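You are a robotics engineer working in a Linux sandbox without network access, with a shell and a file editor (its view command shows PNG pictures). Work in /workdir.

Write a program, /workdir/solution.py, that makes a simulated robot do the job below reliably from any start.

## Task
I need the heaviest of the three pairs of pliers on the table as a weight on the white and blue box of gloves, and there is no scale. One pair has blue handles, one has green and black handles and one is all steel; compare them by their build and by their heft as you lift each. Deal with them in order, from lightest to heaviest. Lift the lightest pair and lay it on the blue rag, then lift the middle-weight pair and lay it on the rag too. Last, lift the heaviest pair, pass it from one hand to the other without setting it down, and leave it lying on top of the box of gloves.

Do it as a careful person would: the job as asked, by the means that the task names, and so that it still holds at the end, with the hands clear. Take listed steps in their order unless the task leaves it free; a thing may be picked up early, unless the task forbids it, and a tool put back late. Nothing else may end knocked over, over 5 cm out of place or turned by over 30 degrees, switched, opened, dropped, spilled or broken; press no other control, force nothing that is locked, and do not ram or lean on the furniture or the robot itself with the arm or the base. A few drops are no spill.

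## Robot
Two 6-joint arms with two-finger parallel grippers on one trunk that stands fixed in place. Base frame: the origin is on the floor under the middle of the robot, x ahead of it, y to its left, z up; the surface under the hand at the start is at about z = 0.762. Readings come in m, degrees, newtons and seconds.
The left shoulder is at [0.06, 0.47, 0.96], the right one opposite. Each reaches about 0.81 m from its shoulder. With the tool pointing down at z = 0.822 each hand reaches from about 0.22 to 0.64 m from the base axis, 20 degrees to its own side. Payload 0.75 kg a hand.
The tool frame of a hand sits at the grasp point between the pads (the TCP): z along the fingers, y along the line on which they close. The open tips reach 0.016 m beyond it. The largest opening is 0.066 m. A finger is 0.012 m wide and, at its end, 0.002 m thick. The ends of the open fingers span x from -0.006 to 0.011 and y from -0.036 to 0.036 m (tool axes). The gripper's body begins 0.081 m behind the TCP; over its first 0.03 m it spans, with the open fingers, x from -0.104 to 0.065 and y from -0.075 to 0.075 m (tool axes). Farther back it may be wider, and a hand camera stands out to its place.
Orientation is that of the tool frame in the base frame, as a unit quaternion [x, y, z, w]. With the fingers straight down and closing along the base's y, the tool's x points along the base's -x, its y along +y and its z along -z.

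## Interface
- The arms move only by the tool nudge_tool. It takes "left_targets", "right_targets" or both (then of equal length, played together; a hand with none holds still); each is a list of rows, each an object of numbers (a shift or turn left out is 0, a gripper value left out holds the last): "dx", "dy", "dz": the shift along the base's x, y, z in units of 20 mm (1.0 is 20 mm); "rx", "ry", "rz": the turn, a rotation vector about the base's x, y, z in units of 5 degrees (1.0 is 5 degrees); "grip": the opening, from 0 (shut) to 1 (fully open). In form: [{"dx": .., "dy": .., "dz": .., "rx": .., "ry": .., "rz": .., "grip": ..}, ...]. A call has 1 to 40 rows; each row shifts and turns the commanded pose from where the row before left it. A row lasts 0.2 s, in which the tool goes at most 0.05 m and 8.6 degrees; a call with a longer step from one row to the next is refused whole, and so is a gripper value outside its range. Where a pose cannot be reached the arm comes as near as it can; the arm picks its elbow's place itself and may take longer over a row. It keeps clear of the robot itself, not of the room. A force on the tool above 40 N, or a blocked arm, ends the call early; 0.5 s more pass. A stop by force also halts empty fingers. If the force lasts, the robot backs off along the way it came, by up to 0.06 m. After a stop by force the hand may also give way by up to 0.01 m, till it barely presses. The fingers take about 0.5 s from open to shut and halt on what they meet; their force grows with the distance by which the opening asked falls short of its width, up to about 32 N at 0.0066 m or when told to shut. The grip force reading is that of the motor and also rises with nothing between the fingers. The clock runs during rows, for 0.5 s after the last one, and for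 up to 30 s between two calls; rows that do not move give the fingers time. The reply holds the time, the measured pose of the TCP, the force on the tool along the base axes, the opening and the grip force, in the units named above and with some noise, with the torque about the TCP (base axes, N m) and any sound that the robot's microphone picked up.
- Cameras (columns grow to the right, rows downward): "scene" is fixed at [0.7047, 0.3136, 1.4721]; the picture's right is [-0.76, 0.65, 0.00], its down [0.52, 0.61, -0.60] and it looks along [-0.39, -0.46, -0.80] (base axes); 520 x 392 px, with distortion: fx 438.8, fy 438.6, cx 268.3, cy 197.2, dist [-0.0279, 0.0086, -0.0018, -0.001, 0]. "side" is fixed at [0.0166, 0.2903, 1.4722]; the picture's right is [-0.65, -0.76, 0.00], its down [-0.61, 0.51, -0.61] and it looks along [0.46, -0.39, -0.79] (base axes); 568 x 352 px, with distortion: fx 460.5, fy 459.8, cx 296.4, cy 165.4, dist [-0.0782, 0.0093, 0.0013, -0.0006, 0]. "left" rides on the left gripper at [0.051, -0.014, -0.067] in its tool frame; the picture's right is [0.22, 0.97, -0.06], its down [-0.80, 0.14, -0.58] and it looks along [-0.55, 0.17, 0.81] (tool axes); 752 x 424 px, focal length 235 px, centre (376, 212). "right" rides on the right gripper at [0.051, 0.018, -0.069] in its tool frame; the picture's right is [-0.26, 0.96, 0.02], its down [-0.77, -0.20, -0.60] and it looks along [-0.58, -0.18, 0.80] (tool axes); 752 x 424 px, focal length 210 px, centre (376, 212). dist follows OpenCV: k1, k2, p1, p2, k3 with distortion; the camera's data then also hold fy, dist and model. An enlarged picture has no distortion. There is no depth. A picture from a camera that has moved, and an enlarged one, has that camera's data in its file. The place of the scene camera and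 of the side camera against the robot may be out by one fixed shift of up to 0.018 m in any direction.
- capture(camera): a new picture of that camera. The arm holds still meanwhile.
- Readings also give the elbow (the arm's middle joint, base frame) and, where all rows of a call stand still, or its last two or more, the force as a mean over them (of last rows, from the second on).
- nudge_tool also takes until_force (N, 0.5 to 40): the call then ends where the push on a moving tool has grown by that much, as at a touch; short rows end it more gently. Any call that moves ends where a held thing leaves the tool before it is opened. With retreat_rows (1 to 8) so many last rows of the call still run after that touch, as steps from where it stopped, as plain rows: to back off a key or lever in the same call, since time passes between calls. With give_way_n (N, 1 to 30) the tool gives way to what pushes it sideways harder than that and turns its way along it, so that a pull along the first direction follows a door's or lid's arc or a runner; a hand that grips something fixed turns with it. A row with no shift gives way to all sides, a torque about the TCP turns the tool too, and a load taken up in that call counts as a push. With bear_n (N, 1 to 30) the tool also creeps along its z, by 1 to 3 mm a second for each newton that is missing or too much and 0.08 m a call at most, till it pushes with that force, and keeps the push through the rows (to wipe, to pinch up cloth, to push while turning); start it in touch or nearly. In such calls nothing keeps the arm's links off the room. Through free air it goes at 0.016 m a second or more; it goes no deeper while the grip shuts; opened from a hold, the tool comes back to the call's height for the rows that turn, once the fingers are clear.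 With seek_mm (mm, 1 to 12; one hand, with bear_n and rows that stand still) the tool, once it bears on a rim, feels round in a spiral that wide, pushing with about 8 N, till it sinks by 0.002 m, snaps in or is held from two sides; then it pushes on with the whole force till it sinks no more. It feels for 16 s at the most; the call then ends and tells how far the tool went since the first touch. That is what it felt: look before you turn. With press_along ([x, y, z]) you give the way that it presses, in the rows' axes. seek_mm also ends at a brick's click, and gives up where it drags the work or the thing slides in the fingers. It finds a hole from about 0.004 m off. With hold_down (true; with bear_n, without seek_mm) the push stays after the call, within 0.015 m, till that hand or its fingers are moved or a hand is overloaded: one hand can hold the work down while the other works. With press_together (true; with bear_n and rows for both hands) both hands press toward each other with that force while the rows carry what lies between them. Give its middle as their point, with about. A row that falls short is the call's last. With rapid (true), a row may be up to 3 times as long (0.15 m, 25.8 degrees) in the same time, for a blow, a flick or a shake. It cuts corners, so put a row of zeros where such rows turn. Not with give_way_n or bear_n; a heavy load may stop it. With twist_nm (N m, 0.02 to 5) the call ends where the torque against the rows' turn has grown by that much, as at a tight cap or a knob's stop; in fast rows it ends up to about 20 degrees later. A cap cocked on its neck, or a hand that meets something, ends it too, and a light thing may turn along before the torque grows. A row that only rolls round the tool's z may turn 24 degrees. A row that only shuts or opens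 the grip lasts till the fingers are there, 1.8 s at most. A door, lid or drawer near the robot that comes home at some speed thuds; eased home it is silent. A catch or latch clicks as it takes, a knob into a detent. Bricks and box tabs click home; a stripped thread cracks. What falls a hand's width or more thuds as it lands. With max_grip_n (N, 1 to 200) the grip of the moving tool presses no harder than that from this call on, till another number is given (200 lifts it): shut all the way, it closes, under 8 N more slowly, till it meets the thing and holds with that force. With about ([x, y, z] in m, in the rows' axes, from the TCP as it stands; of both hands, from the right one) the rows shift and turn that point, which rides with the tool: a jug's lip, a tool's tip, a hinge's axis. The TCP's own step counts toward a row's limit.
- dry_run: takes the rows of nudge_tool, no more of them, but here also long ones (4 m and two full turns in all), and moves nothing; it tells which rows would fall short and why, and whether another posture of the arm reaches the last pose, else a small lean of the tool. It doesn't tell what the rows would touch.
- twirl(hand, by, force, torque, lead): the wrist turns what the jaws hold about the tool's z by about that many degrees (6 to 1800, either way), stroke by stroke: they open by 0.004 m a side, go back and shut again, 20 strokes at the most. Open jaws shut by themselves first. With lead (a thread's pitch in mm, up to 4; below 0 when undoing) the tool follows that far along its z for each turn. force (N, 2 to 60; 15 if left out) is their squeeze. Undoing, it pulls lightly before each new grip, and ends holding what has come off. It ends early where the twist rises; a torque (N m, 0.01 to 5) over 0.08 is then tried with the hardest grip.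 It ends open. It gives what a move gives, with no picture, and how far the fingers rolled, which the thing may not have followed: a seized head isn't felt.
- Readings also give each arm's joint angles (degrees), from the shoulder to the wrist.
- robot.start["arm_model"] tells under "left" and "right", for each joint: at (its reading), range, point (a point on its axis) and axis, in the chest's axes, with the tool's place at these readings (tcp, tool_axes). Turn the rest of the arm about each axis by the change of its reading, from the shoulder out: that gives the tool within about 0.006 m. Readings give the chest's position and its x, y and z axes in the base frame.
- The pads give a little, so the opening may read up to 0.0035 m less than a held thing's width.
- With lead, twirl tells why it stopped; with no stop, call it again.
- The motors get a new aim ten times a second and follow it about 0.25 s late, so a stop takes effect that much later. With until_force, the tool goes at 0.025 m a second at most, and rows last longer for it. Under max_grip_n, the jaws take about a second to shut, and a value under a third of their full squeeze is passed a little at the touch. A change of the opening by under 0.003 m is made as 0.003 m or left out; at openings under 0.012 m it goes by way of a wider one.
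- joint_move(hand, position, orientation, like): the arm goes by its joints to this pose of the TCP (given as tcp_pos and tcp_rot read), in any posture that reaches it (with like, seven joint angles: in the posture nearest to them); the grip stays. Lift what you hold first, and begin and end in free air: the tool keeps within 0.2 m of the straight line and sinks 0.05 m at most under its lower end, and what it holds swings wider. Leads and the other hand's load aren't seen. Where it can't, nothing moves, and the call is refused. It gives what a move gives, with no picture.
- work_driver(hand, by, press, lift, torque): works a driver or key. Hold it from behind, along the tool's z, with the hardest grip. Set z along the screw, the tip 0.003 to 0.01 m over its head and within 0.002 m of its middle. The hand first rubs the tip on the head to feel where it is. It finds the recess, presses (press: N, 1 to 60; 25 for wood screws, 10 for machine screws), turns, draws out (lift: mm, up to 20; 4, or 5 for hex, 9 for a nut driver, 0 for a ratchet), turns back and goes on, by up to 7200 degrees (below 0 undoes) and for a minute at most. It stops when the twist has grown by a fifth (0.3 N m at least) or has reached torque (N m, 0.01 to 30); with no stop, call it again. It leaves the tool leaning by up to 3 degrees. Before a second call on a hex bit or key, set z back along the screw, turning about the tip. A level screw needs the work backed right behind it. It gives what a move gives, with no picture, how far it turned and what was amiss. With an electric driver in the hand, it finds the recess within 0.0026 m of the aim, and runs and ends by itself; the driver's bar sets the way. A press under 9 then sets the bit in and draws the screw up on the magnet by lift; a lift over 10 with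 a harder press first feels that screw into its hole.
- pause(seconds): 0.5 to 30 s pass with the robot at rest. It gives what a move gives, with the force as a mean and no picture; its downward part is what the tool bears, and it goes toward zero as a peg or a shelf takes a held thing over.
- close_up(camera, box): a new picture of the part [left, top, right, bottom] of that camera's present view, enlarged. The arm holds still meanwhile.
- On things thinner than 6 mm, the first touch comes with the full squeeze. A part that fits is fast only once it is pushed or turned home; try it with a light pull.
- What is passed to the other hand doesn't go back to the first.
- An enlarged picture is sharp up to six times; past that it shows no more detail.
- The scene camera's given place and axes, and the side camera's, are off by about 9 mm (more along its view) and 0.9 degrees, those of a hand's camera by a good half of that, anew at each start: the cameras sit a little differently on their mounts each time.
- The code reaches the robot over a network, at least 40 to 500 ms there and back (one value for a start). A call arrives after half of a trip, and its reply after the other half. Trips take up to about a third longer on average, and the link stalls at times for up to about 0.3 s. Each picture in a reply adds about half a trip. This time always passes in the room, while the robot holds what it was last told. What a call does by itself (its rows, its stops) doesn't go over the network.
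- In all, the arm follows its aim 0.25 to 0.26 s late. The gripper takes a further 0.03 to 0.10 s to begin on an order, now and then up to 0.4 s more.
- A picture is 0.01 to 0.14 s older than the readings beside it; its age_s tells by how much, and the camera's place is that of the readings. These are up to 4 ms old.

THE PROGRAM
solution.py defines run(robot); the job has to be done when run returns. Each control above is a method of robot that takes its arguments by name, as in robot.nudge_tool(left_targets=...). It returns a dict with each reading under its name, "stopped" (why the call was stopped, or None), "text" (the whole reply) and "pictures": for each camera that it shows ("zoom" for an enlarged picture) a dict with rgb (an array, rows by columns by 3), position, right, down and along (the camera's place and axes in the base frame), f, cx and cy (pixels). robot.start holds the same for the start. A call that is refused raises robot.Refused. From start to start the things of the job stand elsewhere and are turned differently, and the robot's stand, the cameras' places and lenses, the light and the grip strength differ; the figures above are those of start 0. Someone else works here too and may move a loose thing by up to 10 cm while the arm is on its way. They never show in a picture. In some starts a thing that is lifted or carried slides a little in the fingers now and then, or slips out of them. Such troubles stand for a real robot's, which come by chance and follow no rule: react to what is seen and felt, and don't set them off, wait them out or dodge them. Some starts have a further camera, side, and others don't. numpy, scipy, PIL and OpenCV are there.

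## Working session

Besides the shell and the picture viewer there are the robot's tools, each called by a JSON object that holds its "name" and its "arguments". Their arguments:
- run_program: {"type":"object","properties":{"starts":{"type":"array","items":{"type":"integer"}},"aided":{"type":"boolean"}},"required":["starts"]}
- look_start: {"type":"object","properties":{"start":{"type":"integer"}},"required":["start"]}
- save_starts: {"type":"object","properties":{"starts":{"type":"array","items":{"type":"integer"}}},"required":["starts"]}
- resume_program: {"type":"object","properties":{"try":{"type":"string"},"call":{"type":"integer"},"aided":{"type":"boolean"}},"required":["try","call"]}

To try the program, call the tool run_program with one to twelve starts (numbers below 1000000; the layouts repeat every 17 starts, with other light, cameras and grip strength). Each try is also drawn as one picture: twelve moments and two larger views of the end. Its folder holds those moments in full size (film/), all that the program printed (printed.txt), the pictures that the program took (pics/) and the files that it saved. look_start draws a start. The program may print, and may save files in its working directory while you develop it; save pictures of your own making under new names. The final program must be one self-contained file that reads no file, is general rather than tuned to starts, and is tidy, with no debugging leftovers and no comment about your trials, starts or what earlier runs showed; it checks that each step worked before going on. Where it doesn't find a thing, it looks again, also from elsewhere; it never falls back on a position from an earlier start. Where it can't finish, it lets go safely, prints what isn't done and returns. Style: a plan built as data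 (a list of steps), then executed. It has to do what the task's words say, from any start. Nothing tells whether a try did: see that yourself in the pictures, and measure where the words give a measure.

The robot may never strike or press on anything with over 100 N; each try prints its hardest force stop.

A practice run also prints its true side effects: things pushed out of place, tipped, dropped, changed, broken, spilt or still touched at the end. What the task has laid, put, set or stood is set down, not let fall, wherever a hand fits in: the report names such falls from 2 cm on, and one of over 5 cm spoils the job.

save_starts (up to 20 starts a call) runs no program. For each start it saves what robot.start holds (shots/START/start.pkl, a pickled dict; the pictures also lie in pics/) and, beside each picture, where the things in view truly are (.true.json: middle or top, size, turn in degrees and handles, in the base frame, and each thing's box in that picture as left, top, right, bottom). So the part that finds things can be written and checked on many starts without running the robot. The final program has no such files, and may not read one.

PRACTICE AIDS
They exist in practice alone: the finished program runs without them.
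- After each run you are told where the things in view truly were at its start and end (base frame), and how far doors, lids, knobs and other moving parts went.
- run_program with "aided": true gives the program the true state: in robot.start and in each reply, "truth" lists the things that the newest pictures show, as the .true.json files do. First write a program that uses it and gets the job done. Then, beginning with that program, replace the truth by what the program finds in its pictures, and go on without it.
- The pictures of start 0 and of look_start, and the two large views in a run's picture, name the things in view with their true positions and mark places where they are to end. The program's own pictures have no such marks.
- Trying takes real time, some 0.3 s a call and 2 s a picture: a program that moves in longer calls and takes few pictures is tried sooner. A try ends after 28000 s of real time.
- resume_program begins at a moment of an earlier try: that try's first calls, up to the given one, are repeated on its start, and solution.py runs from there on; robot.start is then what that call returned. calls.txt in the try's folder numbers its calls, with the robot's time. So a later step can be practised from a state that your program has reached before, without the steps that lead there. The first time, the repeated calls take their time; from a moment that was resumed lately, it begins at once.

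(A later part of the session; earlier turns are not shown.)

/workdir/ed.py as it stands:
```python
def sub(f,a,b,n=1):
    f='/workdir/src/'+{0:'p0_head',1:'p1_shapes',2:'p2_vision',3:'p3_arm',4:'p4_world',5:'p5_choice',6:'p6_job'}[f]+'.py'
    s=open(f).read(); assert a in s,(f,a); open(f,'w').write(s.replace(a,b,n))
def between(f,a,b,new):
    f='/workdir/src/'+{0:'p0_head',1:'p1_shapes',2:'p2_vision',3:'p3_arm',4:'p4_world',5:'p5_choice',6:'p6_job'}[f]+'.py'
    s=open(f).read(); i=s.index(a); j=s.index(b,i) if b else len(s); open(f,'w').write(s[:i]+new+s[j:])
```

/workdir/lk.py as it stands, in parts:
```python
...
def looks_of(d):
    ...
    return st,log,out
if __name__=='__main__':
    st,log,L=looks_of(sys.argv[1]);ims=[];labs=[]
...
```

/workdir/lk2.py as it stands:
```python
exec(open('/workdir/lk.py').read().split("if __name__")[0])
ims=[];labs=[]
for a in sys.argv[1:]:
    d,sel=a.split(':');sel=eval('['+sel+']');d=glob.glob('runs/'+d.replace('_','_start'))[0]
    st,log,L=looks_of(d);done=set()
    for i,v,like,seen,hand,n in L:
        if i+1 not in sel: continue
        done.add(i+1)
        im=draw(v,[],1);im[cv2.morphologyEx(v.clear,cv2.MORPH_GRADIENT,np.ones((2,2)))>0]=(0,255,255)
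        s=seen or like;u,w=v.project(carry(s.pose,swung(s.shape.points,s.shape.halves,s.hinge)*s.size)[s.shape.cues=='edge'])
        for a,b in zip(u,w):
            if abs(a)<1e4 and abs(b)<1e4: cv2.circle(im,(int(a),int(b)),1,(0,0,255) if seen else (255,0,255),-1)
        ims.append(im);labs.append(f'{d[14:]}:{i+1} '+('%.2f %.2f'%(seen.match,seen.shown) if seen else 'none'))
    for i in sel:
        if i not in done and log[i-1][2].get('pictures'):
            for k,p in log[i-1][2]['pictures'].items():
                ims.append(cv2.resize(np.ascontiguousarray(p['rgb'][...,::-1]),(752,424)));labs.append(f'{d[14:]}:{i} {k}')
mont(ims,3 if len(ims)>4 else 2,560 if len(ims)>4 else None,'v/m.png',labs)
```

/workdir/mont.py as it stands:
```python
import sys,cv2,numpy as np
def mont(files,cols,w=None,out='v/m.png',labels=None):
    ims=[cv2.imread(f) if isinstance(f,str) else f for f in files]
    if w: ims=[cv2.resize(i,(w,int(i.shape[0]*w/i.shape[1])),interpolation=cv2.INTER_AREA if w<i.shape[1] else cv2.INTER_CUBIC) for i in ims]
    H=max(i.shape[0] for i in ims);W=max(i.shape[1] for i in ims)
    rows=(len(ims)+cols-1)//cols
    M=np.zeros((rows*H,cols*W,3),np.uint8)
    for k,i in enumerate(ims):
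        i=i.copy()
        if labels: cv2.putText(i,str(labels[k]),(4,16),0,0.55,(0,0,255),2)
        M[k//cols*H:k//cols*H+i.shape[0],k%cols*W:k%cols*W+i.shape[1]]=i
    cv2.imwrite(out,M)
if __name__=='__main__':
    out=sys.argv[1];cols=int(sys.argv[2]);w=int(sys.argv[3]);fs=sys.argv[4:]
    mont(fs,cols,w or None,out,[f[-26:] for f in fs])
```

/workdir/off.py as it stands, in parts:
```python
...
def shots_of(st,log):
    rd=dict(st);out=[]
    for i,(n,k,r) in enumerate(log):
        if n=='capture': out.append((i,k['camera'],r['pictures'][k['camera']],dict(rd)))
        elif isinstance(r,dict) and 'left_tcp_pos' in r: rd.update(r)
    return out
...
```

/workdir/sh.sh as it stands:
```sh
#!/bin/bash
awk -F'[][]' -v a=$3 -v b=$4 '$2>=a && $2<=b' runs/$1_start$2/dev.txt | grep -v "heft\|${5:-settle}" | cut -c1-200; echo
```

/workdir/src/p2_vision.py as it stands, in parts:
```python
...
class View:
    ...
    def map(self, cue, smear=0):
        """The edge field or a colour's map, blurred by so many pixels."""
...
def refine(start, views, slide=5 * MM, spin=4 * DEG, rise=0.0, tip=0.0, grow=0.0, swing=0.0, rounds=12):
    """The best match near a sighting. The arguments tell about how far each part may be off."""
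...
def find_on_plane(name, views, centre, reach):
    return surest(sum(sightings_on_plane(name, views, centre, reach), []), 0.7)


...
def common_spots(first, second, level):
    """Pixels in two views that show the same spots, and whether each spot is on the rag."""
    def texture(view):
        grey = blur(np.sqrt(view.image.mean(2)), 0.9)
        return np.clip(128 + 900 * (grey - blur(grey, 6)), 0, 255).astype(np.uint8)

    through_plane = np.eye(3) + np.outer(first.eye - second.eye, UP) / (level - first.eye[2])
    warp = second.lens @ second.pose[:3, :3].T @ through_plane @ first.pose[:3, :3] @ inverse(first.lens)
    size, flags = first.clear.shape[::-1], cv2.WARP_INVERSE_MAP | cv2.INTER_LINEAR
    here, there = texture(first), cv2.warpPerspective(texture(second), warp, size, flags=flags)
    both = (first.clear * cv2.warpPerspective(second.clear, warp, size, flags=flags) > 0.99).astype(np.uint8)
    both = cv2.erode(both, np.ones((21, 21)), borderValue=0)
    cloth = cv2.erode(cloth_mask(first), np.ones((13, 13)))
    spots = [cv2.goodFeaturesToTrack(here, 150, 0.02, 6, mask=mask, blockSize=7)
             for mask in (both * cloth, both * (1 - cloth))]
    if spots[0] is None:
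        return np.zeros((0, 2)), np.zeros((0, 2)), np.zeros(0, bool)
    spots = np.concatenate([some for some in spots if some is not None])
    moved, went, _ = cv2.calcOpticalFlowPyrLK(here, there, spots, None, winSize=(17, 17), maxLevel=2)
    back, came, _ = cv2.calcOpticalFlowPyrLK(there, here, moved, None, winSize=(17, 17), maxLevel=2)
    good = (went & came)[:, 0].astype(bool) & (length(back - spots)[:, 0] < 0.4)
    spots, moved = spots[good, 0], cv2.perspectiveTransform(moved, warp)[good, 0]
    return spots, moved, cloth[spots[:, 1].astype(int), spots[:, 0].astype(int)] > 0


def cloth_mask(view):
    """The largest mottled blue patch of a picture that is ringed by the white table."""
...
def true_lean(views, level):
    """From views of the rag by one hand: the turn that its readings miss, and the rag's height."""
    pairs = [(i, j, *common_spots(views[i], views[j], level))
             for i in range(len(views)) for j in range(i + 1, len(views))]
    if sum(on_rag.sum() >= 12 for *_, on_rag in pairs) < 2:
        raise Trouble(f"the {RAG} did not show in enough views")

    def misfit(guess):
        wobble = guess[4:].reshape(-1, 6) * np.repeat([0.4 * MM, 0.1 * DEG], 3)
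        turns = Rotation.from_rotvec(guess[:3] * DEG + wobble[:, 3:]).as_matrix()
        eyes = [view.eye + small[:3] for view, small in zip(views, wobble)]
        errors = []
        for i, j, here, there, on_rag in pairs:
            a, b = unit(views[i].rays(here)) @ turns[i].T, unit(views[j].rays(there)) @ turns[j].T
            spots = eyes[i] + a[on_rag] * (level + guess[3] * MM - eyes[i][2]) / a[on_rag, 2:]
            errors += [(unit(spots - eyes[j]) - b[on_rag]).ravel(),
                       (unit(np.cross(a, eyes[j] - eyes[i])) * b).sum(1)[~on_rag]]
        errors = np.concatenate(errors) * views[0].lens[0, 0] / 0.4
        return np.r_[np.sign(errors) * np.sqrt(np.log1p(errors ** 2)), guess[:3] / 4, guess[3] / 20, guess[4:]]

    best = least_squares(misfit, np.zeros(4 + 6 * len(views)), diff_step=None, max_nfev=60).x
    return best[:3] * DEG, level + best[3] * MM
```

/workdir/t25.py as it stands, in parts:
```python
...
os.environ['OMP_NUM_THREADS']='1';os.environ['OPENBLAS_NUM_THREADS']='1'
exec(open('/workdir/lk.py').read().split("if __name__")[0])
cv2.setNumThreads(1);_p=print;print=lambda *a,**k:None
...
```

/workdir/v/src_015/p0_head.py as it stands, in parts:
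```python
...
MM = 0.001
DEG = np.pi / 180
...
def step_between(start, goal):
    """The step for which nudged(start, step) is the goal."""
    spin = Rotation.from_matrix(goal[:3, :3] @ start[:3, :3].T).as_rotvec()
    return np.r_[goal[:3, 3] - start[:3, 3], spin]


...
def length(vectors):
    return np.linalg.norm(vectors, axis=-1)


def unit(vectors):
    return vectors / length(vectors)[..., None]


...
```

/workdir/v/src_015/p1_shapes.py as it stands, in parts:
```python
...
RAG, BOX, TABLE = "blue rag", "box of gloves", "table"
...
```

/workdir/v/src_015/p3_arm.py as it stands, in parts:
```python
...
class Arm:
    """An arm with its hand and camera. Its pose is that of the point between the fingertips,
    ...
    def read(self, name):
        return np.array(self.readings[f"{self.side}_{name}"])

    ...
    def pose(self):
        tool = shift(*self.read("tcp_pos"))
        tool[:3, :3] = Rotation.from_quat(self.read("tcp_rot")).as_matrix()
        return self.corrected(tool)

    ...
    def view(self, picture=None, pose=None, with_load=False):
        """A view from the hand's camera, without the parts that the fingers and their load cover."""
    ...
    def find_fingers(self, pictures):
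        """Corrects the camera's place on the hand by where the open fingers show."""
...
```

```bash
cd /workdir && ./sh.sh 016 83 203 262 'settle\|viewpoint\|route' | cut -c1-170; python3 lk2.py 016_83:212,216,222,228,232,238 2>&1 | tail -1; grep look runs/016_start83/dev.txt | awk -F'[][]' '$2>205 && $2<260 {printf "%s ", $2}'
```

```text
[206] Heft of the all-steel pliers: about 3.6 N, which fits their build.
[206] Done: lift the heaviest pliers.
[207]    cands [(1.34, 0.33), (1.03, 0.25), (1.12, 0.25), (0.85, 0.31), (0.84, 0.35)]
[207]    look ('all-steel pliers', 0) (array([ 2.7, -0.5,  2.5, -0.2,  0.1, -0.8]), 'hinge 0 m 1.34 sh 0.33')
[207]    meeting 1.83 (array([0.3983, 0.0353, 0.947 ]), array([ 0.0472, -0.9943, -0.0952]), 'at 25,-25 lean 0 cant 0 half -1 spare 20 camx -0.7')
[211]    cands [(1.15, 0.33), (1.18, 0.34), (0.63, 0.33), (1.06, 0.29), (0.88, 0.34)]
[211]    look ('all-steel pliers', 0) (array([ -3. ,  -1.4,   1.9, -28.2, -19.9,  -1.1]), 'hinge -1 m 1.18 sh 0.34')
[216]    cands [(0.68, 0.97), (0.59, 0.98), (0.67, 0.99), (0.65, 0.98), (0.55, 0.99), (0.55, 0.99), (0.52, 0.99)]
[216]    look ('all-steel pliers', 1) (array([-3.9,  1.9, -5.5,  7.3, -0.8, -0.7]), 'hinge 0 m 0.68 sh 0.97')
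[216] While trying to pass the heaviest pliers to the other hand: the right hand did not see the free handle within its reach.
[219]    cands [(1.33, 0.3), (1.33, 0.31), (1.04, 0.29), (1.36, 0.3), (1.37, 0.3)]
[219]    look ('all-steel pliers', 0) (array([-0.9,  8.2,  3.5, -1. ,  3.7,  3.5]), 'hinge 0 m 1.37 sh 0.30')
[219]    meeting 2.66 (array([0.3914, 0.0347, 0.9038]), array([ 0.2088, -0.9126, -0.3516]), 'at 15,-15 lean -37 cant 0 half -1 spare 20 camx -0.6')
[225]    cands [(1.23, 0.31), (1.28, 0.31), (1.23, 0.31), (1.31, 0.28), (1.22, 0.31)]
[225]    look ('all-steel pliers', 0) (array([ 0. ,  0.5, -0.2, -1.8,  1.8, -0. ]), 'hinge -0 m 1.28 sh 0.31')
[229]    cands [(0.6, 1.0), (0.59, 1.0), (0.62, 1.0), (0.6, 1.0), (0.56, 1.0), (0.56, 1.0), (0.57, 1.0)]
[229]    look ('all-steel pliers', 1) None
[232]    cands [(0.82, 0.98), (0.86, 0.98), (0.87, 0.98), (0.52, 0.99), (0.56, 1.0), (0.62, 1.0), (0.55, 1.0)]
[232]    look ('all-steel pliers', 1) (array([-17.6,  -5.2, -24.6,  10.4,  12.5,  -3.6]), 'hinge -2 m 0.87 sh 0.98')
[238]    cands [(0.37, 1.0), (0.39, 1.0), (0.39, 1.0), (0.38, 0.95), (0.39, 0.92), (0.49, 0.85), (0.49, 0.9)]
[238]    look ('all-steel pliers', 1) None
[238] While trying to pass the heaviest pliers to the other hand: the right hand did not see the free handle within its reach.
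[242]    cands [(1.26, 0.31), (1.26, 0.31), (1.27, 0.3), (1.29, 0.3), (1.31, 0.31)]
[242]    look ('all-steel pliers', 0) (array([-2.8,  8. , -0.2, -2.6,  1.4, -6.7]), 'hinge -10 m 1.31 sh 0.31')
[242]    meeting 3.89 (array([ 0.3253, -0.0077,  0.9743]), array([ 0.7695, -0.5394, -0.3419]), 'at 34,-33 lean -12 cant 0 half -1 spare 20 camx 0.7')
[252]    cands [(1.41, 0.32), (1.38, 0.32), (1.42, 0.3), (1.43, 0.29), (1.46, 0.32)]
[252]    look ('all-steel pliers', 0) (array([-2.6,  7.7,  0.1,  0.2,  1.2,  3.2]), 'hinge 0 m 1.46 sh 0.32')
[256]    cands [(0.34, 0.86), (0.73, 0.94), (0.69, 0.94), (0.68, 0.98), (0.56, 0.95), (0.53, 0.99), (0.43, 1.0)]
[256]    look ('all-steel pliers', 1) (array([  2.9,  12.3,   4. ,  14. ,   7.7, -16.9]), 'hinge -33 m 0.73 sh 0.94')
[258]    cands [(0.52, 0.89), (0.36, 0.95), (0.4, 1.0), (0.39, 1.0), (0.36, 0.96), (0.35, 0.99), (0.32, 0.94)]
[258]    look ('all-steel pliers', 1) None
[258] While trying to pass the heaviest pliers to the other hand: the right hand did not see the free handle within its reach.
[262]    cands [(1.44, 0.32), (1.42, 0.32), (1.46, 0.32), (1.41, 0.33), (1.45, 0.32)]
[262]    look ('all-steel pliers', 0) (array([ 0.3,  0.3,  0. ,  0.1, -0.1, -0.5]), 'hinge 0 m 1.46 sh 0.32')
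[262]    meeting inf None

207 211 216 219 225 229 232 238 242 252 256 258 
```

```bash
cd /workdir && python3 lk2.py 016_83:207,211,216,219,229,232,238,256,258 2>&1 | tail -1; grep 'take all\|clasp' runs/016_start83/dev.txt
```

```text
[71]    clasp 0.027 0.0258 29.7
[140]    clasp 0.0296 0.0296 29.9
[173]    take all-steel pliers 2.97 ('left', 'at 20,-20 lean 22 cant 0 half -1 spare 24 camx 0.7')
[199]    clasp 0.0141 0.0146 30.0
[308]    take all-steel pliers 3.3 ('left', 'at 21,21 lean -22 cant 0 half 1 spare 24 camx 0.7')
[330]    clasp 0.0144 0.0131 29.9
[349]    clasp 0.0148 0.0146 30.1
```

View /workdir/v/m.png

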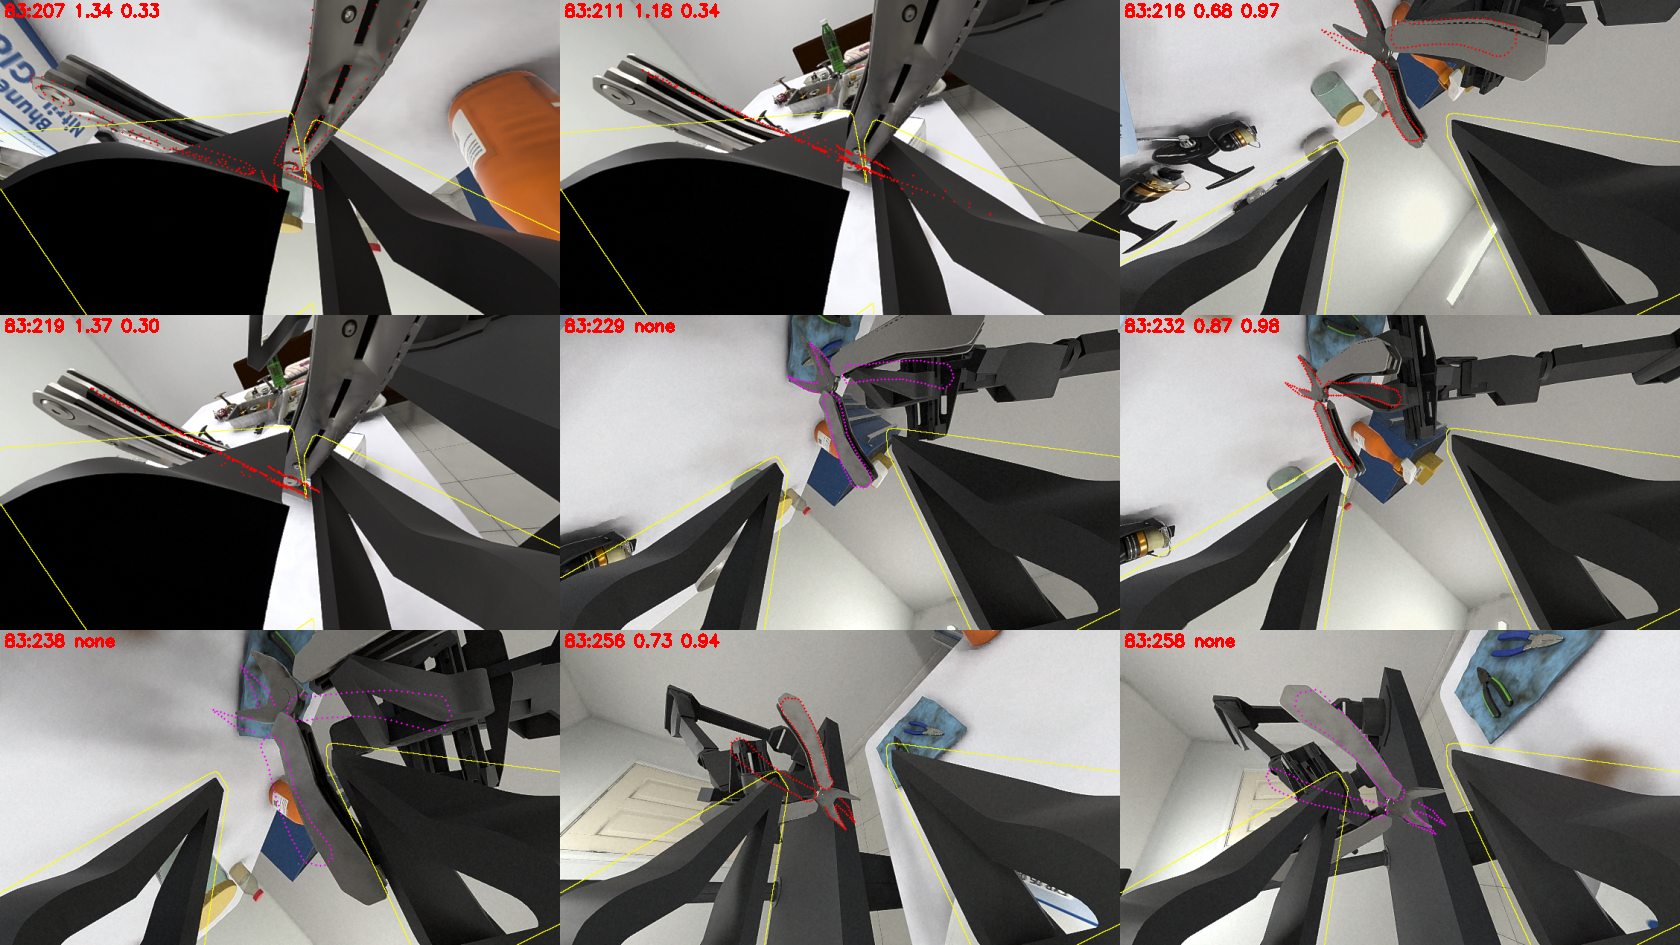

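```bash
cd /workdir && cat lk.py | head -20; nproc; cat > t30.py <<'E'
exec(open('/workdir/lk.py').read().split("if __name__")[0])
import io, contextlib
from multiprocessing import Pool
def one(d):
    st,log,L=looks_of(d); out=[]
    for i,v,like,seen,hand,n in L:
        if hand is None: continue
        u = refine(like, [v], slide=3 * MM, spin=3 * DEG, rise=3 * MM, tip=3 * DEG, swing=4 * DEG, rounds=18)
        def graze(s): return abs(unit(v.eye - s.middle) @ s.pose[:3,2])
        if seen:
            st_=step_between(like.pose, seen.pose)
            turned = length(st_[3:]) + abs(seen.hinge - like.hinge) / 2
            if length(seen.middle - like.middle) > 7*MM or turned > 10*DEG:
                out.append('%s:%d %s unmoved %.2f/%.2f g %.2f | best %.2f/%.2f g %.2f tip %.0f slide %.0f hinge %.0f>%.0f' % (d[5:].replace('_start','_'), i+1, n[:5], u.match,u.shown,graze(like), seen.match,seen.shown,graze(seen), np.degrees(np.arccos(like.pose[:3,2]@seen.pose[:3,2])), length(seen.middle - like.middle)/MM, like.hinge/DEG, seen.hinge/DEG))
    return out, sum(l[4] is not None for l in L), min([abs(unit(l[1].eye - l[2].middle) @ l[2].pose[:3,2]) for l in L if l[4] is not None])
with Pool(4) as p: R=p.map(one, sorted(glob.glob('runs/01[3-6]*')))
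print(sum(r[1] for r in R), np.round([r[2] for r in R],2))
print('\n'.join(l for r in R for l in r[0] if float(l.split('tip ')[1].split()[0])>12 or 'all-s' not in l))
E
OMP_NUM_THREADS=1 python3 t30.py
```

```text
exec(open('/workdir/off.py').read())
def looks_of(d):
    st,log=pickle.load(open(d+'/log.pkl','rb'));out=[]
    for i,pose,clear,like,seen,hand in pickle.load(open(d+'/looks.pkl','rb')):
        while log[i][0] not in('capture','close_up'): i-=1
        p=list(log[i][2]['pictures'].values())[0];v=View(p,pose)
        v.clear=np.unpackbits(clear)[:v.clear.size].reshape(v.clear.shape).astype('f4')
        un=lambda s:s and Sighting(SHAPES[s[0][0]][s[0][1]],*s[1:])
        out.append((i,v,un(like),un(seen),hand,like[0][0]))
    return st,log,out
if __name__=='__main__':
    st,log,L=looks_of(sys.argv[1]);ims=[];labs=[]
    sel=eval(sys.argv[2]) if len(sys.argv)>2 else None
    for i,v,like,seen,hand,n in L:
        if sel and i not in sel: continue
        im=draw(v,[seen or like],1);im[cv2.morphologyEx(v.clear,cv2.MORPH_GRADIENT,np.ones((2,2)))>0]=(0,255,255)
        s=seen or like;u,w=v.project(carry(s.pose,swung(s.shape.points,s.shape.halves,s.hinge)*s.size)[s.shape.cues=='edge'])
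        for a,b in zip(u,w):
            if abs(a)<1e4 and abs(b)<1e4: cv2.circle(im,(int(a),int(b)),1,(0,0,255) if seen else (255,0,255),-1)
        ims.append(im);labs.append(f'{i} '+('%.2f %.2f'%(seen.match,seen.shown) if seen else 'none'))
2
364 [0.62 0.76 0.85 0.77 0.86 0.88 0.87 0.54 0.07 0.87 0.89 0.68 0.88 0.85 0.83 0.87 0.86 0.53 0.81 0.86 0.91 0.87 0.51 0.62 0.66 0.87 0.59 0.92 0.06 0.62]
013_57:127 green unmoved 0.95/0.66 g 0.87 | best 0.95/0.66 g 0.87 tip 4 slide 3 hinge 0>4
013_61:185 all-s unmoved 0.90/0.56 g 0.45 | best 1.00/0.54 g 0.07 tip 23 slide 7 hinge 0>-6
013_63:67 blue- unmoved 1.04/0.61 g 0.99 | best 0.99/0.71 g 0.98 tip 11 slide 9 hinge 0>4
013_63:126 green unmoved 1.02/0.65 g 0.95 | best 1.02/0.65 g 0.95 tip 2 slide 1 hinge 1>5
013_63:128 green unmoved 0.98/0.65 g 0.95 | best 0.98/0.76 g 0.87 tip 28 slide 15 hinge 5>12
014_70:130 green unmoved 1.09/0.81 g 0.99 | best 1.11/0.81 g 0.99 tip 5 slide 10 hinge 0>0
014_70:357 all-s unmoved 0.49/0.70 g 0.84 | best 0.95/0.32 g 0.01 tip 40 slide 30 hinge 0>-17
015_74:164 green unmoved 0.99/0.86 g 0.92 | best 0.99/0.86 g 0.86 tip 6 slide 8 hinge 0>0
016_70:136 green unmoved 1.10/0.83 g 0.99 | best 1.10/0.83 g 0.98 tip 5 slide 9 hinge 0>0
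016_80:179 blue- unmoved 0.93/0.45 g 0.96 | best 0.94/0.59 g 0.51 tip 60 slide 23 hinge 2>0
016_80:318 all-s unmoved 0.18/0.76 g 0.89 | best 1.06/0.87 g 0.59 tip 38 slide 32 hinge 0>-6
016_83:211 all-s unmoved 1.15/0.33 g 0.65 | best 1.18/0.34 g 0.10 tip 34 slide 4 hinge 0>-1
```

```bash
cd /workdir && sed -i "s/^print('\\\\n'.join.*/print('\\\\n'.join(l[:13]+l[l.index('unmoved')+7:] for r in R for l in r[0] if float(l.split('tip ')[1].split()[0])<=12 and 'all-s' in l))/; s/Pool(4)/Pool(2)/; /^print(sum/d" t30.py && OMP_NUM_THREADS=1 python3 t30.py; ./sh.sh 016 80 50 200 'settle\|viewpoint\|route\|cands\|find \|error' | cut -c1-160
```

```text
013_53:180 al 0.90/0.43 g 0.96 | best 1.14/0.57 g 0.98 tip 1 slide 10 hinge 0>-31
013_53:183 al 0.73/0.54 g 0.98 | best 1.21/0.47 g 0.96 tip 0 slide 10 hinge -31>0
013_53:207 al 0.31/0.58 g 0.86 | best 0.87/0.45 g 0.77 tip 4 slide 17 hinge 0>-42
013_54:180 al 1.11/0.82 g 0.94 | best 1.12/0.82 g 0.95 tip 2 slide 9 hinge 0>-13
013_54:185 al 0.89/0.77 g 0.95 | best 1.03/0.79 g 0.95 tip 1 slide 5 hinge -13>0
013_54:203 al 0.79/0.81 g 0.86 | best 0.79/0.81 g 0.92 tip 9 slide 8 hinge 0>-1
013_57:212 al 0.25/0.57 g 0.97 | best 0.82/0.43 g 0.98 tip 12 slide 20 hinge 0>-42
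013_57:216 al 0.47/0.45 g 0.98 | best 0.75/0.66 g 0.98 tip 5 slide 20 hinge -42>0
013_58:190 al 0.96/0.26 g 0.64 | best 0.79/0.50 g 0.62 tip 11 slide 18 hinge 0>-15
013_58:194 al 0.85/0.42 g 0.62 | best 0.85/0.42 g 0.62 tip 4 slide 10 hinge -15>-16
013_58:198 al 0.94/0.41 g 0.62 | best 1.00/0.48 g 0.54 tip 8 slide 2 hinge -16>-18
013_58:214 al 0.70/0.49 g 0.54 | best 0.89/0.36 g 0.56 tip 12 slide 32 hinge -18>0
013_58:273 al 1.13/0.60 g 1.00 | best 1.16/0.60 g 0.98 tip 12 slide 2 hinge 0>0
013_61:188 al 1.55/0.41 g 0.07 | best 1.56/0.43 g 0.07 tip 7 slide 7 hinge -6>0
013_61:191 al 0.51/0.54 g 0.07 | best 0.71/0.51 g 0.24 tip 9 slide 28 hinge 0>-42
013_61:196 al 0.91/0.47 g 0.24 | best 0.92/0.47 g 0.18 tip 3 slide 22 hinge -42>-38
013_61:251 al 0.62/0.82 g 0.77 | best 1.06/0.82 g 0.75 tip 2 slide 14 hinge -36>-1
013_654321:19 1.24/0.62 g 0.92 | best 1.24/0.62 g 0.93 tip 5 slide 7 hinge 0>0
013_67:181 al 0.28/0.66 g 0.87 | best 1.05/0.33 g 0.72 tip 7 slide 17 hinge 0>-42
013_67:183 al 0.59/0.31 g 0.72 | best 0.95/0.65 g 0.84 tip 4 slide 17 hinge -42>-0
013_67:203 al 0.46/0.59 g 0.70 | best 0.69/0.70 g 0.79 tip 2 slide 14 hinge 0>-42
014_70:196 al 1.09/0.63 g 0.96 | best 1.09/0.63 g 0.98 tip 1 slide 9 hinge 0>-1
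014_70:216 al 0.43/0.53 g 0.89 | best 0.95/0.38 g 0.83 tip 5 slide 21 hinge 0>-42
014_70:353 al 0.53/0.39 g 0.83 | best 0.87/0.61 g 0.84 tip 9 slide 21 hinge -42>0
014_71:198 al 1.25/0.73 g 0.96 | best 1.25/0.73 g 0.97 tip 1 slide 6 hinge 0>-9
014_71:203 al 1.01/0.74 g 0.97 | best 1.03/0.74 g 0.95 tip 1 slide 12 hinge -9>-0
014_71:238 al 0.92/0.86 g 0.87 | best 0.94/0.87 g 0.90 tip 2 slide 9 hinge 0>-0
014_72:227 al 0.93/0.44 g 0.99 | best 1.29/0.54 g 0.99 tip 0 slide 10 hinge -0>-32
014_72:230 al 0.83/0.54 g 0.99 | best 1.15/0.46 g 0.98 tip 6 slide 10 hinge -32>0
014_72:258 al 0.77/0.76 g 0.86 | best 0.78/0.76 g 0.96 tip 12 slide 5 hinge 0>-4
014_75:200 al 1.07/0.44 g 0.53 | best 0.99/0.54 g 0.60 tip 3 slide 5 hinge 0>-13
014_75:205 al 0.93/0.49 g 0.60 | best 0.95/0.48 g 0.59 tip 4 slide 5 hinge -13>-5
015_74:279 al 0.99/0.61 g 0.99 | best 1.02/0.59 g 0.98 tip 4 slide 9 hinge -32>-34
015_82:232 al 0.93/0.45 g 0.76 | best 0.93/0.45 g 0.71 tip 3 slide 7 hinge 0>0
016_70:196 al 1.23/0.65 g 0.96 | best 1.23/0.65 g 0.97 tip 1 slide 13 hinge 0>-3
016_70:202 al 0.73/0.65 g 0.97 | best 1.09/0.78 g 1.00 tip 5 slide 12 hinge -3>-42
016_70:204 al 0.68/0.76 g 1.00 | best 1.12/0.65 g 0.98 tip 1 slide 13 hinge -42>0
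016_70:231 al 1.02/0.35 g 0.66 | best 1.07/0.47 g 0.78 tip 5 slide 9 hinge 0>-19
016_78:270 al 0.59/0.89 g 0.90 | best 1.20/0.72 g 0.91 tip 3 slide 8 hinge 0>-18
016_78:273 al 0.69/0.77 g 0.91 | best 0.96/0.89 g 0.91 tip 3 slide 7 hinge -18>0
016_80:337 al 0.91/0.49 g 0.82 | best 0.91/0.51 g 0.72 tip 12 slide 9 hinge 0>-11
016_80:349 al 0.88/0.53 g 0.72 | best 0.94/0.50 g 0.79 tip 8 slide 5 hinge -11>-6
016_81:268 al 0.29/0.49 g 0.99 | best 0.93/0.45 g 1.00 tip 2 slide 22 hinge 0>-42
016_81:273 al 0.45/0.46 g 1.00 | best 0.91/0.64 g 0.98 tip 1 slide 18 hinge -42>0
016_83:219 al 1.33/0.30 g 0.10 | best 1.37/0.30 g 0.08 tip 4 slide 9 hinge -1>0
016_83:242 al 1.26/0.31 g 0.08 | best 1.31/0.31 g 0.06 tip 3 slide 8 hinge 0>-10
016_83:252 al 1.41/0.32 g 0.06 | best 1.46/0.32 g 0.07 tip 1 slide 8 hinge -10>0
016_83:360 al 0.56/0.52 g 0.74 | best 0.81/0.57 g 0.81 tip 3 slide 15 hinge 0>-42
016_92:197 al 1.01/0.51 g 0.62 | best 1.13/0.56 g 0.66 tip 3 slide 3 hinge -1>-9
016_92:215 al 1.18/0.33 g 0.83 | best 1.18/0.33 g 0.78 tip 7 slide 9 hinge 0>0
016_92:223 al 1.07/0.33 g 0.78 | best 1.06/0.36 g 0.78 tip 6 slide 7 hinge 0>-13
[54]    look ('blue-handled pliers', 0) (array([-26.4,   0.4,  -5.9,   0. ,   0. ,   0.7]), 'hinge 0 m 1.13 sh 1.00')
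[54]    note blue-handled pliers [ 0.4634 -0.0227  0.7429] 1 size 1.039 hinge 0 m 1.13 sh 1.00
[54] While trying to lift the lightest pliers: the blue-handled pliers did not show in the expected place.
[56]    take blue-handled pliers 4.17 ('right', 'at 32,-0 lean -37 cant 0 half 0 spare 24 camx 0.8')
[64]    look ('blue-handled pliers', 0) (array([ 1.1,  0.3, -5.5,  0. ,  0. ,  0.1]), 'hinge 0 m 1.13 sh 1.00')
[66]    look ('blue-handled pliers', 0) (array([-2. , -0.8,  0.5,  0. ,  0. , -0.1]), 'hinge 0 m 1.07 sh 1.00')
[66]    note blue-handled pliers [ 0.4634 -0.0227  0.7429] 1 size 1.039 hinge 0 m 1.07 sh 1.00
[74]    feel [11.7 11.3 10.8 10.6 10.7 10.7 10.8] [ -1.3  -1.  -10.8  -0.5   0.1   0.1] [-5.9 -9.1 12.3]
[76]    clasp 0.0 0.0274 23.6
[76] While trying to lift the lightest pliers: the fingers shut to 0 mm instead of 27 mm.
[82]    note blue-handled pliers [ 0.4343 -0.0649  0.7429] -4 size 1.009 hinge 0 m 0.96 sh 1.00
[82]    take blue-handled pliers 5.94 ('left', 'at 35,10 lean -22 cant 18 half 1 spare 24 camx 0.9')
[96]    look ('blue-handled pliers', 0) (array([-14.5, -12.7,  13.6,   0. ,   0. ,  -2.7]), 'hinge 1 m 1.05 sh 1.00')
[99]    look ('blue-handled pliers', 0) (array([ 0.1,  0.5, -2.8,  0. ,  0. ,  0.3]), 'hinge 2 m 1.01 sh 1.00')
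[99]    note blue-handled pliers [ 0.4345 -0.064   0.7429] -7 size 1.009 hinge 2 m 1.01 sh 1.00
[107]    feel [10.7  8.3  7.4  6.9  5.4  5.2  5.1] [-0.8  2.  -5.1  0.7  0.4  0.3] [-10.4  19.7   8.2]
[109]    clasp 0.0073 0.0079 32.8
[116] Heft of the blue-handled pliers: about 1.9 N, which fits their build.
[116] Done: lift the lightest pliers.
[116]    MISLEAD blue rag [-0.0476  0.0516  0.    ]
[117]    look ('blue-handled pliers', 0) None
[122]    look ('blue-handled pliers', 0) None
[124]    look ('blue rag', 0) (array([ 49.2, -28.5,  -0. ,   0. ,   0. ,   5.7]), 'hinge 0 m 1.13 sh 0.50')
[124] While trying to lay the lightest pliers on the rag: the blue rag did not show in the expected place.
[127]    note blue rag [0.4452 0.1541 0.7429] 2 size 1.045 hinge 0 m 1.11 sh 1.00
[128]    look ('blue-handled pliers', 0) None
[132]    look ('blue-handled pliers', 0) None
[134]    look ('blue rag', 0) (array([ 2.6, -5.3, -0. ,  0. ,  0. , -2.8]), 'hinge 0 m 1.08 sh 0.51')
[137]    look ('blue rag', 0) (array([ 1. ,  1.4, -0. ,  0. ,  0. , -0.2]), 'hinge 0 m 1.06 sh 0.50')
[137]    note blue rag [0.4452 0.1541 0.7429] -1 size 1.045 hinge 0 m 1.06 sh 0.50
[148]    feel [16.3 13.2  9.5  7.6  5.4  1.6 -1.2 -3.4 -4.2 -4.4 -5.2] [-2.7  1.7  5.2  0.5  0.5 -0.1] [ 2.4 -3.8 10.1]
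[149]    note blue-handled pliers [0.4236 0.1238 0.7543] -1 size 1.009 hinge 2 m 1.01 sh 1.00
[154]    look ('blue rag', 0) (array([ 0.5,  0.4, -0. ,  0. ,  0. ,  0.6]), 'hinge 0 m 1.05 sh 0.66')
[154]    note blue rag [0.4452 0.1541 0.7429] 0 size 1.045 hinge 0 m 1.05 sh 0.66
[154]    look ('blue-handled pliers', 0) None
[155]    note green-and-black pliers [0.429  0.1528 0.7429] 10 size 1.032 hinge 0 m 1.05 sh 1.00
[155]    note all-steel pliers [0.6401 0.0578 0.7429] 157 size 1.018 hinge 0 m 1.07 sh 0.85
[156]    note blue-handled pliers [ 0.4362 -0.0821  0.7429] -30 size 1.035 hinge 0 m 1.15 sh 1.00
[156]    rests blue-handled pliers -0.16501296949497257 -0.001189973387594856
[156] While trying to lay the lightest pliers on the rag: the blue-handled pliers did not come to lie on the blue rag.
[158]    take blue-handled pliers 7.92 ('left', 'at 35,10 lean -30 cant 18 half 1 spare 24 camx 0.9')
[162]    look ('blue-handled pliers', 0) (array([-13.2,   5. ,  -2.5,   0. ,   0. ,  -1.7]), 'hinge 2 m 1.01 sh 1.00')
[164]    look ('blue-handled pliers', 0) (array([ 0.6, -1.3, -2.7,  0. ,  0. , -0.8]), 'hinge 2 m 0.98 sh 1.00')
[164]    note blue-handled pliers [ 0.4368 -0.0813  0.7429] -32 size 1.035 hinge 2 m 0.98 sh 1.00
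[173]    feel [10.7  7.7  7.3  7.4  7.6  7.5  7.6  7.5] [-1.9  0.3 -7.5  0.4  0.2  0.1] [ 5.7 -7.  10.5]
[175]    clasp 0.0065 0.0081 33.1
[179]    look ('blue-handled pliers', 0) (array([ 14.1,  -2.8, -17.6,  -4.8, -60.2,   2.5]), 'hinge 0 m 0.94 sh 0.59')
[181] While trying to lay the lightest pliers on the rag: the pliers slipped out of the left hand.
[184]    note green-and-black pliers [0.4293 0.1529 0.7429] 10 size 1.032 hinge 0 m 1.03 sh 1.00
[184]    note all-steel pliers [0.64   0.058  0.7429] 157 size 1.018 hinge 0 m 1.17 sh 0.89
[185]    note blue-handled pliers [0.4909 0.0359 0.7429] 178 size 1.046 hinge 0 m 1.20 sh 1.00
[185]    take blue-handled pliers 3.49 ('left', 'at 24,0 lean -12 cant 0 half 0 spare 10 camx -1.0')
[190]    look ('blue-handled pliers', 0) (array([-10.4,  -0.2,  -8.3,   0. ,   0. ,  -1. ]), 'hinge 0 m 1.19 sh 1.00')
[192]    look ('blue-handled pliers', 0) (array([ 1.3, -0.9,  2.2,  0. ,  0. , -0.3]), 'hinge 0 m 1.16 sh 1.00')
[192]    note blue-handled pliers [0.4909 0.0354 0.7429] 177 size 1.046 hinge 0 m 1.16 sh 1.00
```

```bash
cd /workdir && grep -c "look.*pliers.*None" runs/01[3-6]*/dev.txt | grep -v ':0' | tr '\n' ' '; grep -l 'enough views\|no good views' runs/01[1-6]*/dev.txt | tr '\n' ' '; ./sh.sh 016 81 0 70 'settle\|cands\|find ' | cut -c1-150; grep -n 'capture' runs/016_start81/calls.txt | sed -n 5,22p | cut -c1-50 | tr '\n' ';'
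```

```text
runs/015_start73/dev.txt:1 runs/015_start82/dev.txt:4 runs/016_start78/dev.txt:2 runs/016_start80/dev.txt:6 runs/016_start83/dev.txt:6 runs/015_start77/dev.txt runs/016_start81/dev.txt [4]    viewpoint left 1.401152288144382
[14] calibrated left [ 0.      0.      0.     -0.1725 -1.4363 -1.9392] 0.7732448354591259
[14]    viewpoint right 4.0333429047700395
[30]    viewpoint right 3.6851810294427847
[44]    viewpoint right 5.096264674062448
[58]    viewpoint right 5.826179127054611
[66] calibrated right [-1.8617 -8.2065 10.7592  3.03    3.451  -0.836 ] 0.7732448354591259
[70]    align scene [-4.6924  9.9638 -8.0744]

10:10 20.9 s capture;12:12 24.0 s capture;14:14 27.3 s capture;19:19 43.1 s capture;22:22 47.5 s capture;24:24 50.9 s capture;27:27 54.5 s capture;28:28 55.1 s capture;29:29 55.7 s capture;30:30 56.3 s capture;33:33 61.3 s capture;36:36 65.6 s capture;38:38 69.3 s capture;41:41 72.9 s capture;42:42 73.5 s capture;43:43 74.2 s capture;44:44 74.8 s capture;47:47 82.7 s capture;
```

```bash
cd /workdir && python3 lk2.py 016_81:19,22,24,33,36,38,47,50,52 2>&1 | tail -1
```

```text
(no output)
```

View /workdir/v/m.png

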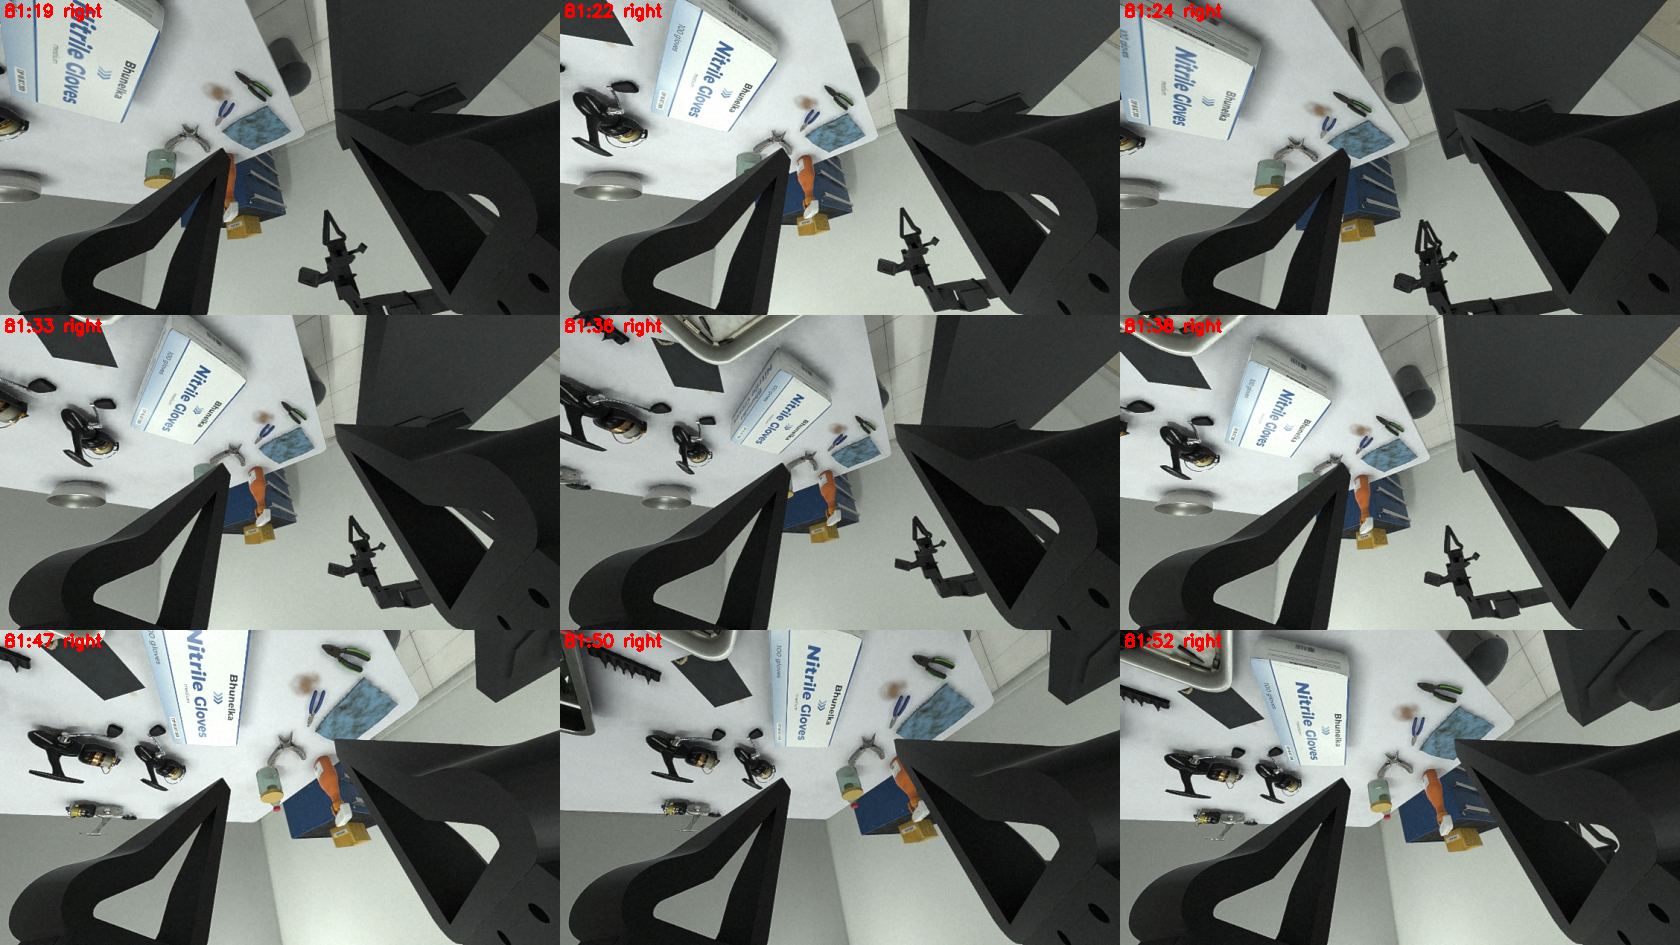

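```bash
cd /workdir && cat > t31.py <<'E'
exec(open('off.py').read())
import io, contextlib
def trial(d, calls, spot):
    st, log = pickle.load(open(f'runs/{d}/log.pkl', 'rb'))
    S = {i + 1: (c, p, rd) for i, c, p, rd in shots_of(st, log)}
    for trio in calls:
        rd = dict(st); arm = Arm(types.SimpleNamespace(start=st), S[trio[0]][0], rd)
        arm.find_fingers([S[c][1] for c in trio])
        def views():
            out = []
            for c in trio: rd.update(S[c][2]); out.append(arm.view(S[c][1]))
            return out
        V = views()
        n = [(int(r.sum()), len(r)) for i in range(3) for j in range(i + 1, 3) for r in [common_spots(V[i], V[j], spot[2])[2]]]
        try:
            arm.error[3:], lev = true_lean(V, spot[2])
            with contextlib.redirect_stdout(io.StringIO()): seen = find_on_plane(RAG, views(), (*spot[:2], lev - .005), 0.15)
            res = (arm.error[3:] / DEG, round(lev, 4), seen and (seen.pose[:3, 3] * 100, round(seen.match, 2), round(seen.size, 3)))
        except Trouble as e: res = e
        print(d, trio, n, [int(cloth_mask(v).sum()) for v in V], res)
trial('016_start81', [(19, 22, 24), (33, 36, 38), (47, 50, 52), (61, 64, 66)], (0.42, 0.38, 0.7732))
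trial('015_start77', [(19, 21, 23), (33, 36, 38)], (0.40, 0.18, 0.7493))
E
grep capture runs/015_start77/calls.txt | sed -n 5,20p | cut -d' ' -f1 | tr '\n' ' '; grep capture runs/016_start81/calls.txt | sed -n 25,33p | cut -d' ' -f1 | tr '\n' ' '; python3 t31.py 2>&1 | sed 's/np.float64//g; s/array//g'
```

```text
9 11 13 18 21 23 26 27 28 29 33 36 38 44 45 57 55 56 57 58 61 64 66 72 73 016_start81 (19, 22, 24) [(18, 59), (11, 71), (9, 44)] [2860, 2161, 2157] the blue rag did not show in enough views
016_start81 (33, 36, 38) [(11, 128), (11, 103), (3, 59)] [1873, 1425, 1733] the blue rag did not show in enough views
016_start81 (47, 50, 52) [(18, 140), (10, 128), (10, 106)] [4336, 3285, 2618] the blue rag did not show in enough views
016_start81 (61, 64, 66) [(21, 139), (20, 150), (10, 98)] [4882, 3515, 3454] (([ 3.  ,  3.43, -0.79]), (0.7673), (([41.7 , 39.18, 76.23]), (0.96), (1.035)))
Traceback (most recent call last):
  File "/workdir/t31.py", line 22, in <module>
    trial('015_start77', [(19, 21, 23), (33, 36, 38)], (0.40, 0.18, 0.7493))
    ~~~~~^^^^^^^^^^^^^^^^^^^^^^^^^^^^^^^^^^^^^^^^^^^^^^^^^^^^^^^^^^^^^^^^^^^
  File "/workdir/t31.py", line 7, in trial
    rd = dict(st); arm = Arm(types.SimpleNamespace(start=st), S[trio[0]][0], rd)
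                                                              ~^^^^^^^^^
KeyError: 19
```

```bash
cd /workdir && sed -i 's/(19, 21, 23)/(18, 21, 23)/' t31.py && python3 t31.py 2>&1 | sed 's/np.float64//g; s/array//g' | tail -2; python3 - <<'E'
from ed import *
sub(2,'on_rag.sum() >= 12','on_rag.sum() >= 8')
sub(2,'cloth_mask(first), np.ones((13, 13))','cloth_mask(first), np.ones((9, 9))')
E
python3 t31.py 2>&1 | sed 's/np.float64//g; s/array//g'
```

```text
015_start77 (18, 21, 23) [(0, 0), (0, 0), (7, 81)] [81, 1614, 1096] the blue rag did not show in enough views
015_start77 (33, 36, 38) [(14, 133), (17, 113), (20, 69)] [4750, 3534, 2230] (([-0.6 ,  0.1 ,  0.83]), (0.7628), (([40.64, 18.53, 75.78]), (0.94), (0.996)))
016_start81 (19, 22, 24) [(22, 63), (14, 74), (13, 48)] [2860, 2161, 2157] (([ 1.53,  4.76, -1.16]), (0.7646), (([41.07, 37.92, 75.96]), (0.93), (0.989)))
016_start81 (33, 36, 38) [(14, 131), (14, 106), (6, 62)] [1873, 1425, 1733] (([ 2.76,  4.15, -1.34]), (0.7688), (([41.52, 38.48, 76.38]), (0.91), (1.005)))
016_start81 (47, 50, 52) [(22, 144), (13, 131), (12, 108)] [4336, 3285, 2618] (([ 2.11,  4.02, -1.13]), (0.7677), (([41.58, 38.81, 76.27]), (1.03), (1.019)))
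016_start81 (61, 64, 66) [(26, 143), (26, 156), (13, 101)] [4882, 3515, 3454] (([ 2.98,  3.49, -0.79]), (0.7672), (([41.67, 39.15, 76.22]), (0.96), (1.035)))
015_start77 (18, 21, 23) [(0, 0), (0, 0), (9, 83)] [81, 1614, 1096] the blue rag did not show in enough views
015_start77 (33, 36, 38) [(24, 142), (28, 123), (24, 71)] [4750, 3534, 2230] (([-0.3 ,  0.11,  0.85]), (0.7651), (([40.66, 18.59, 76.01]), (0.93), (0.996)))
```

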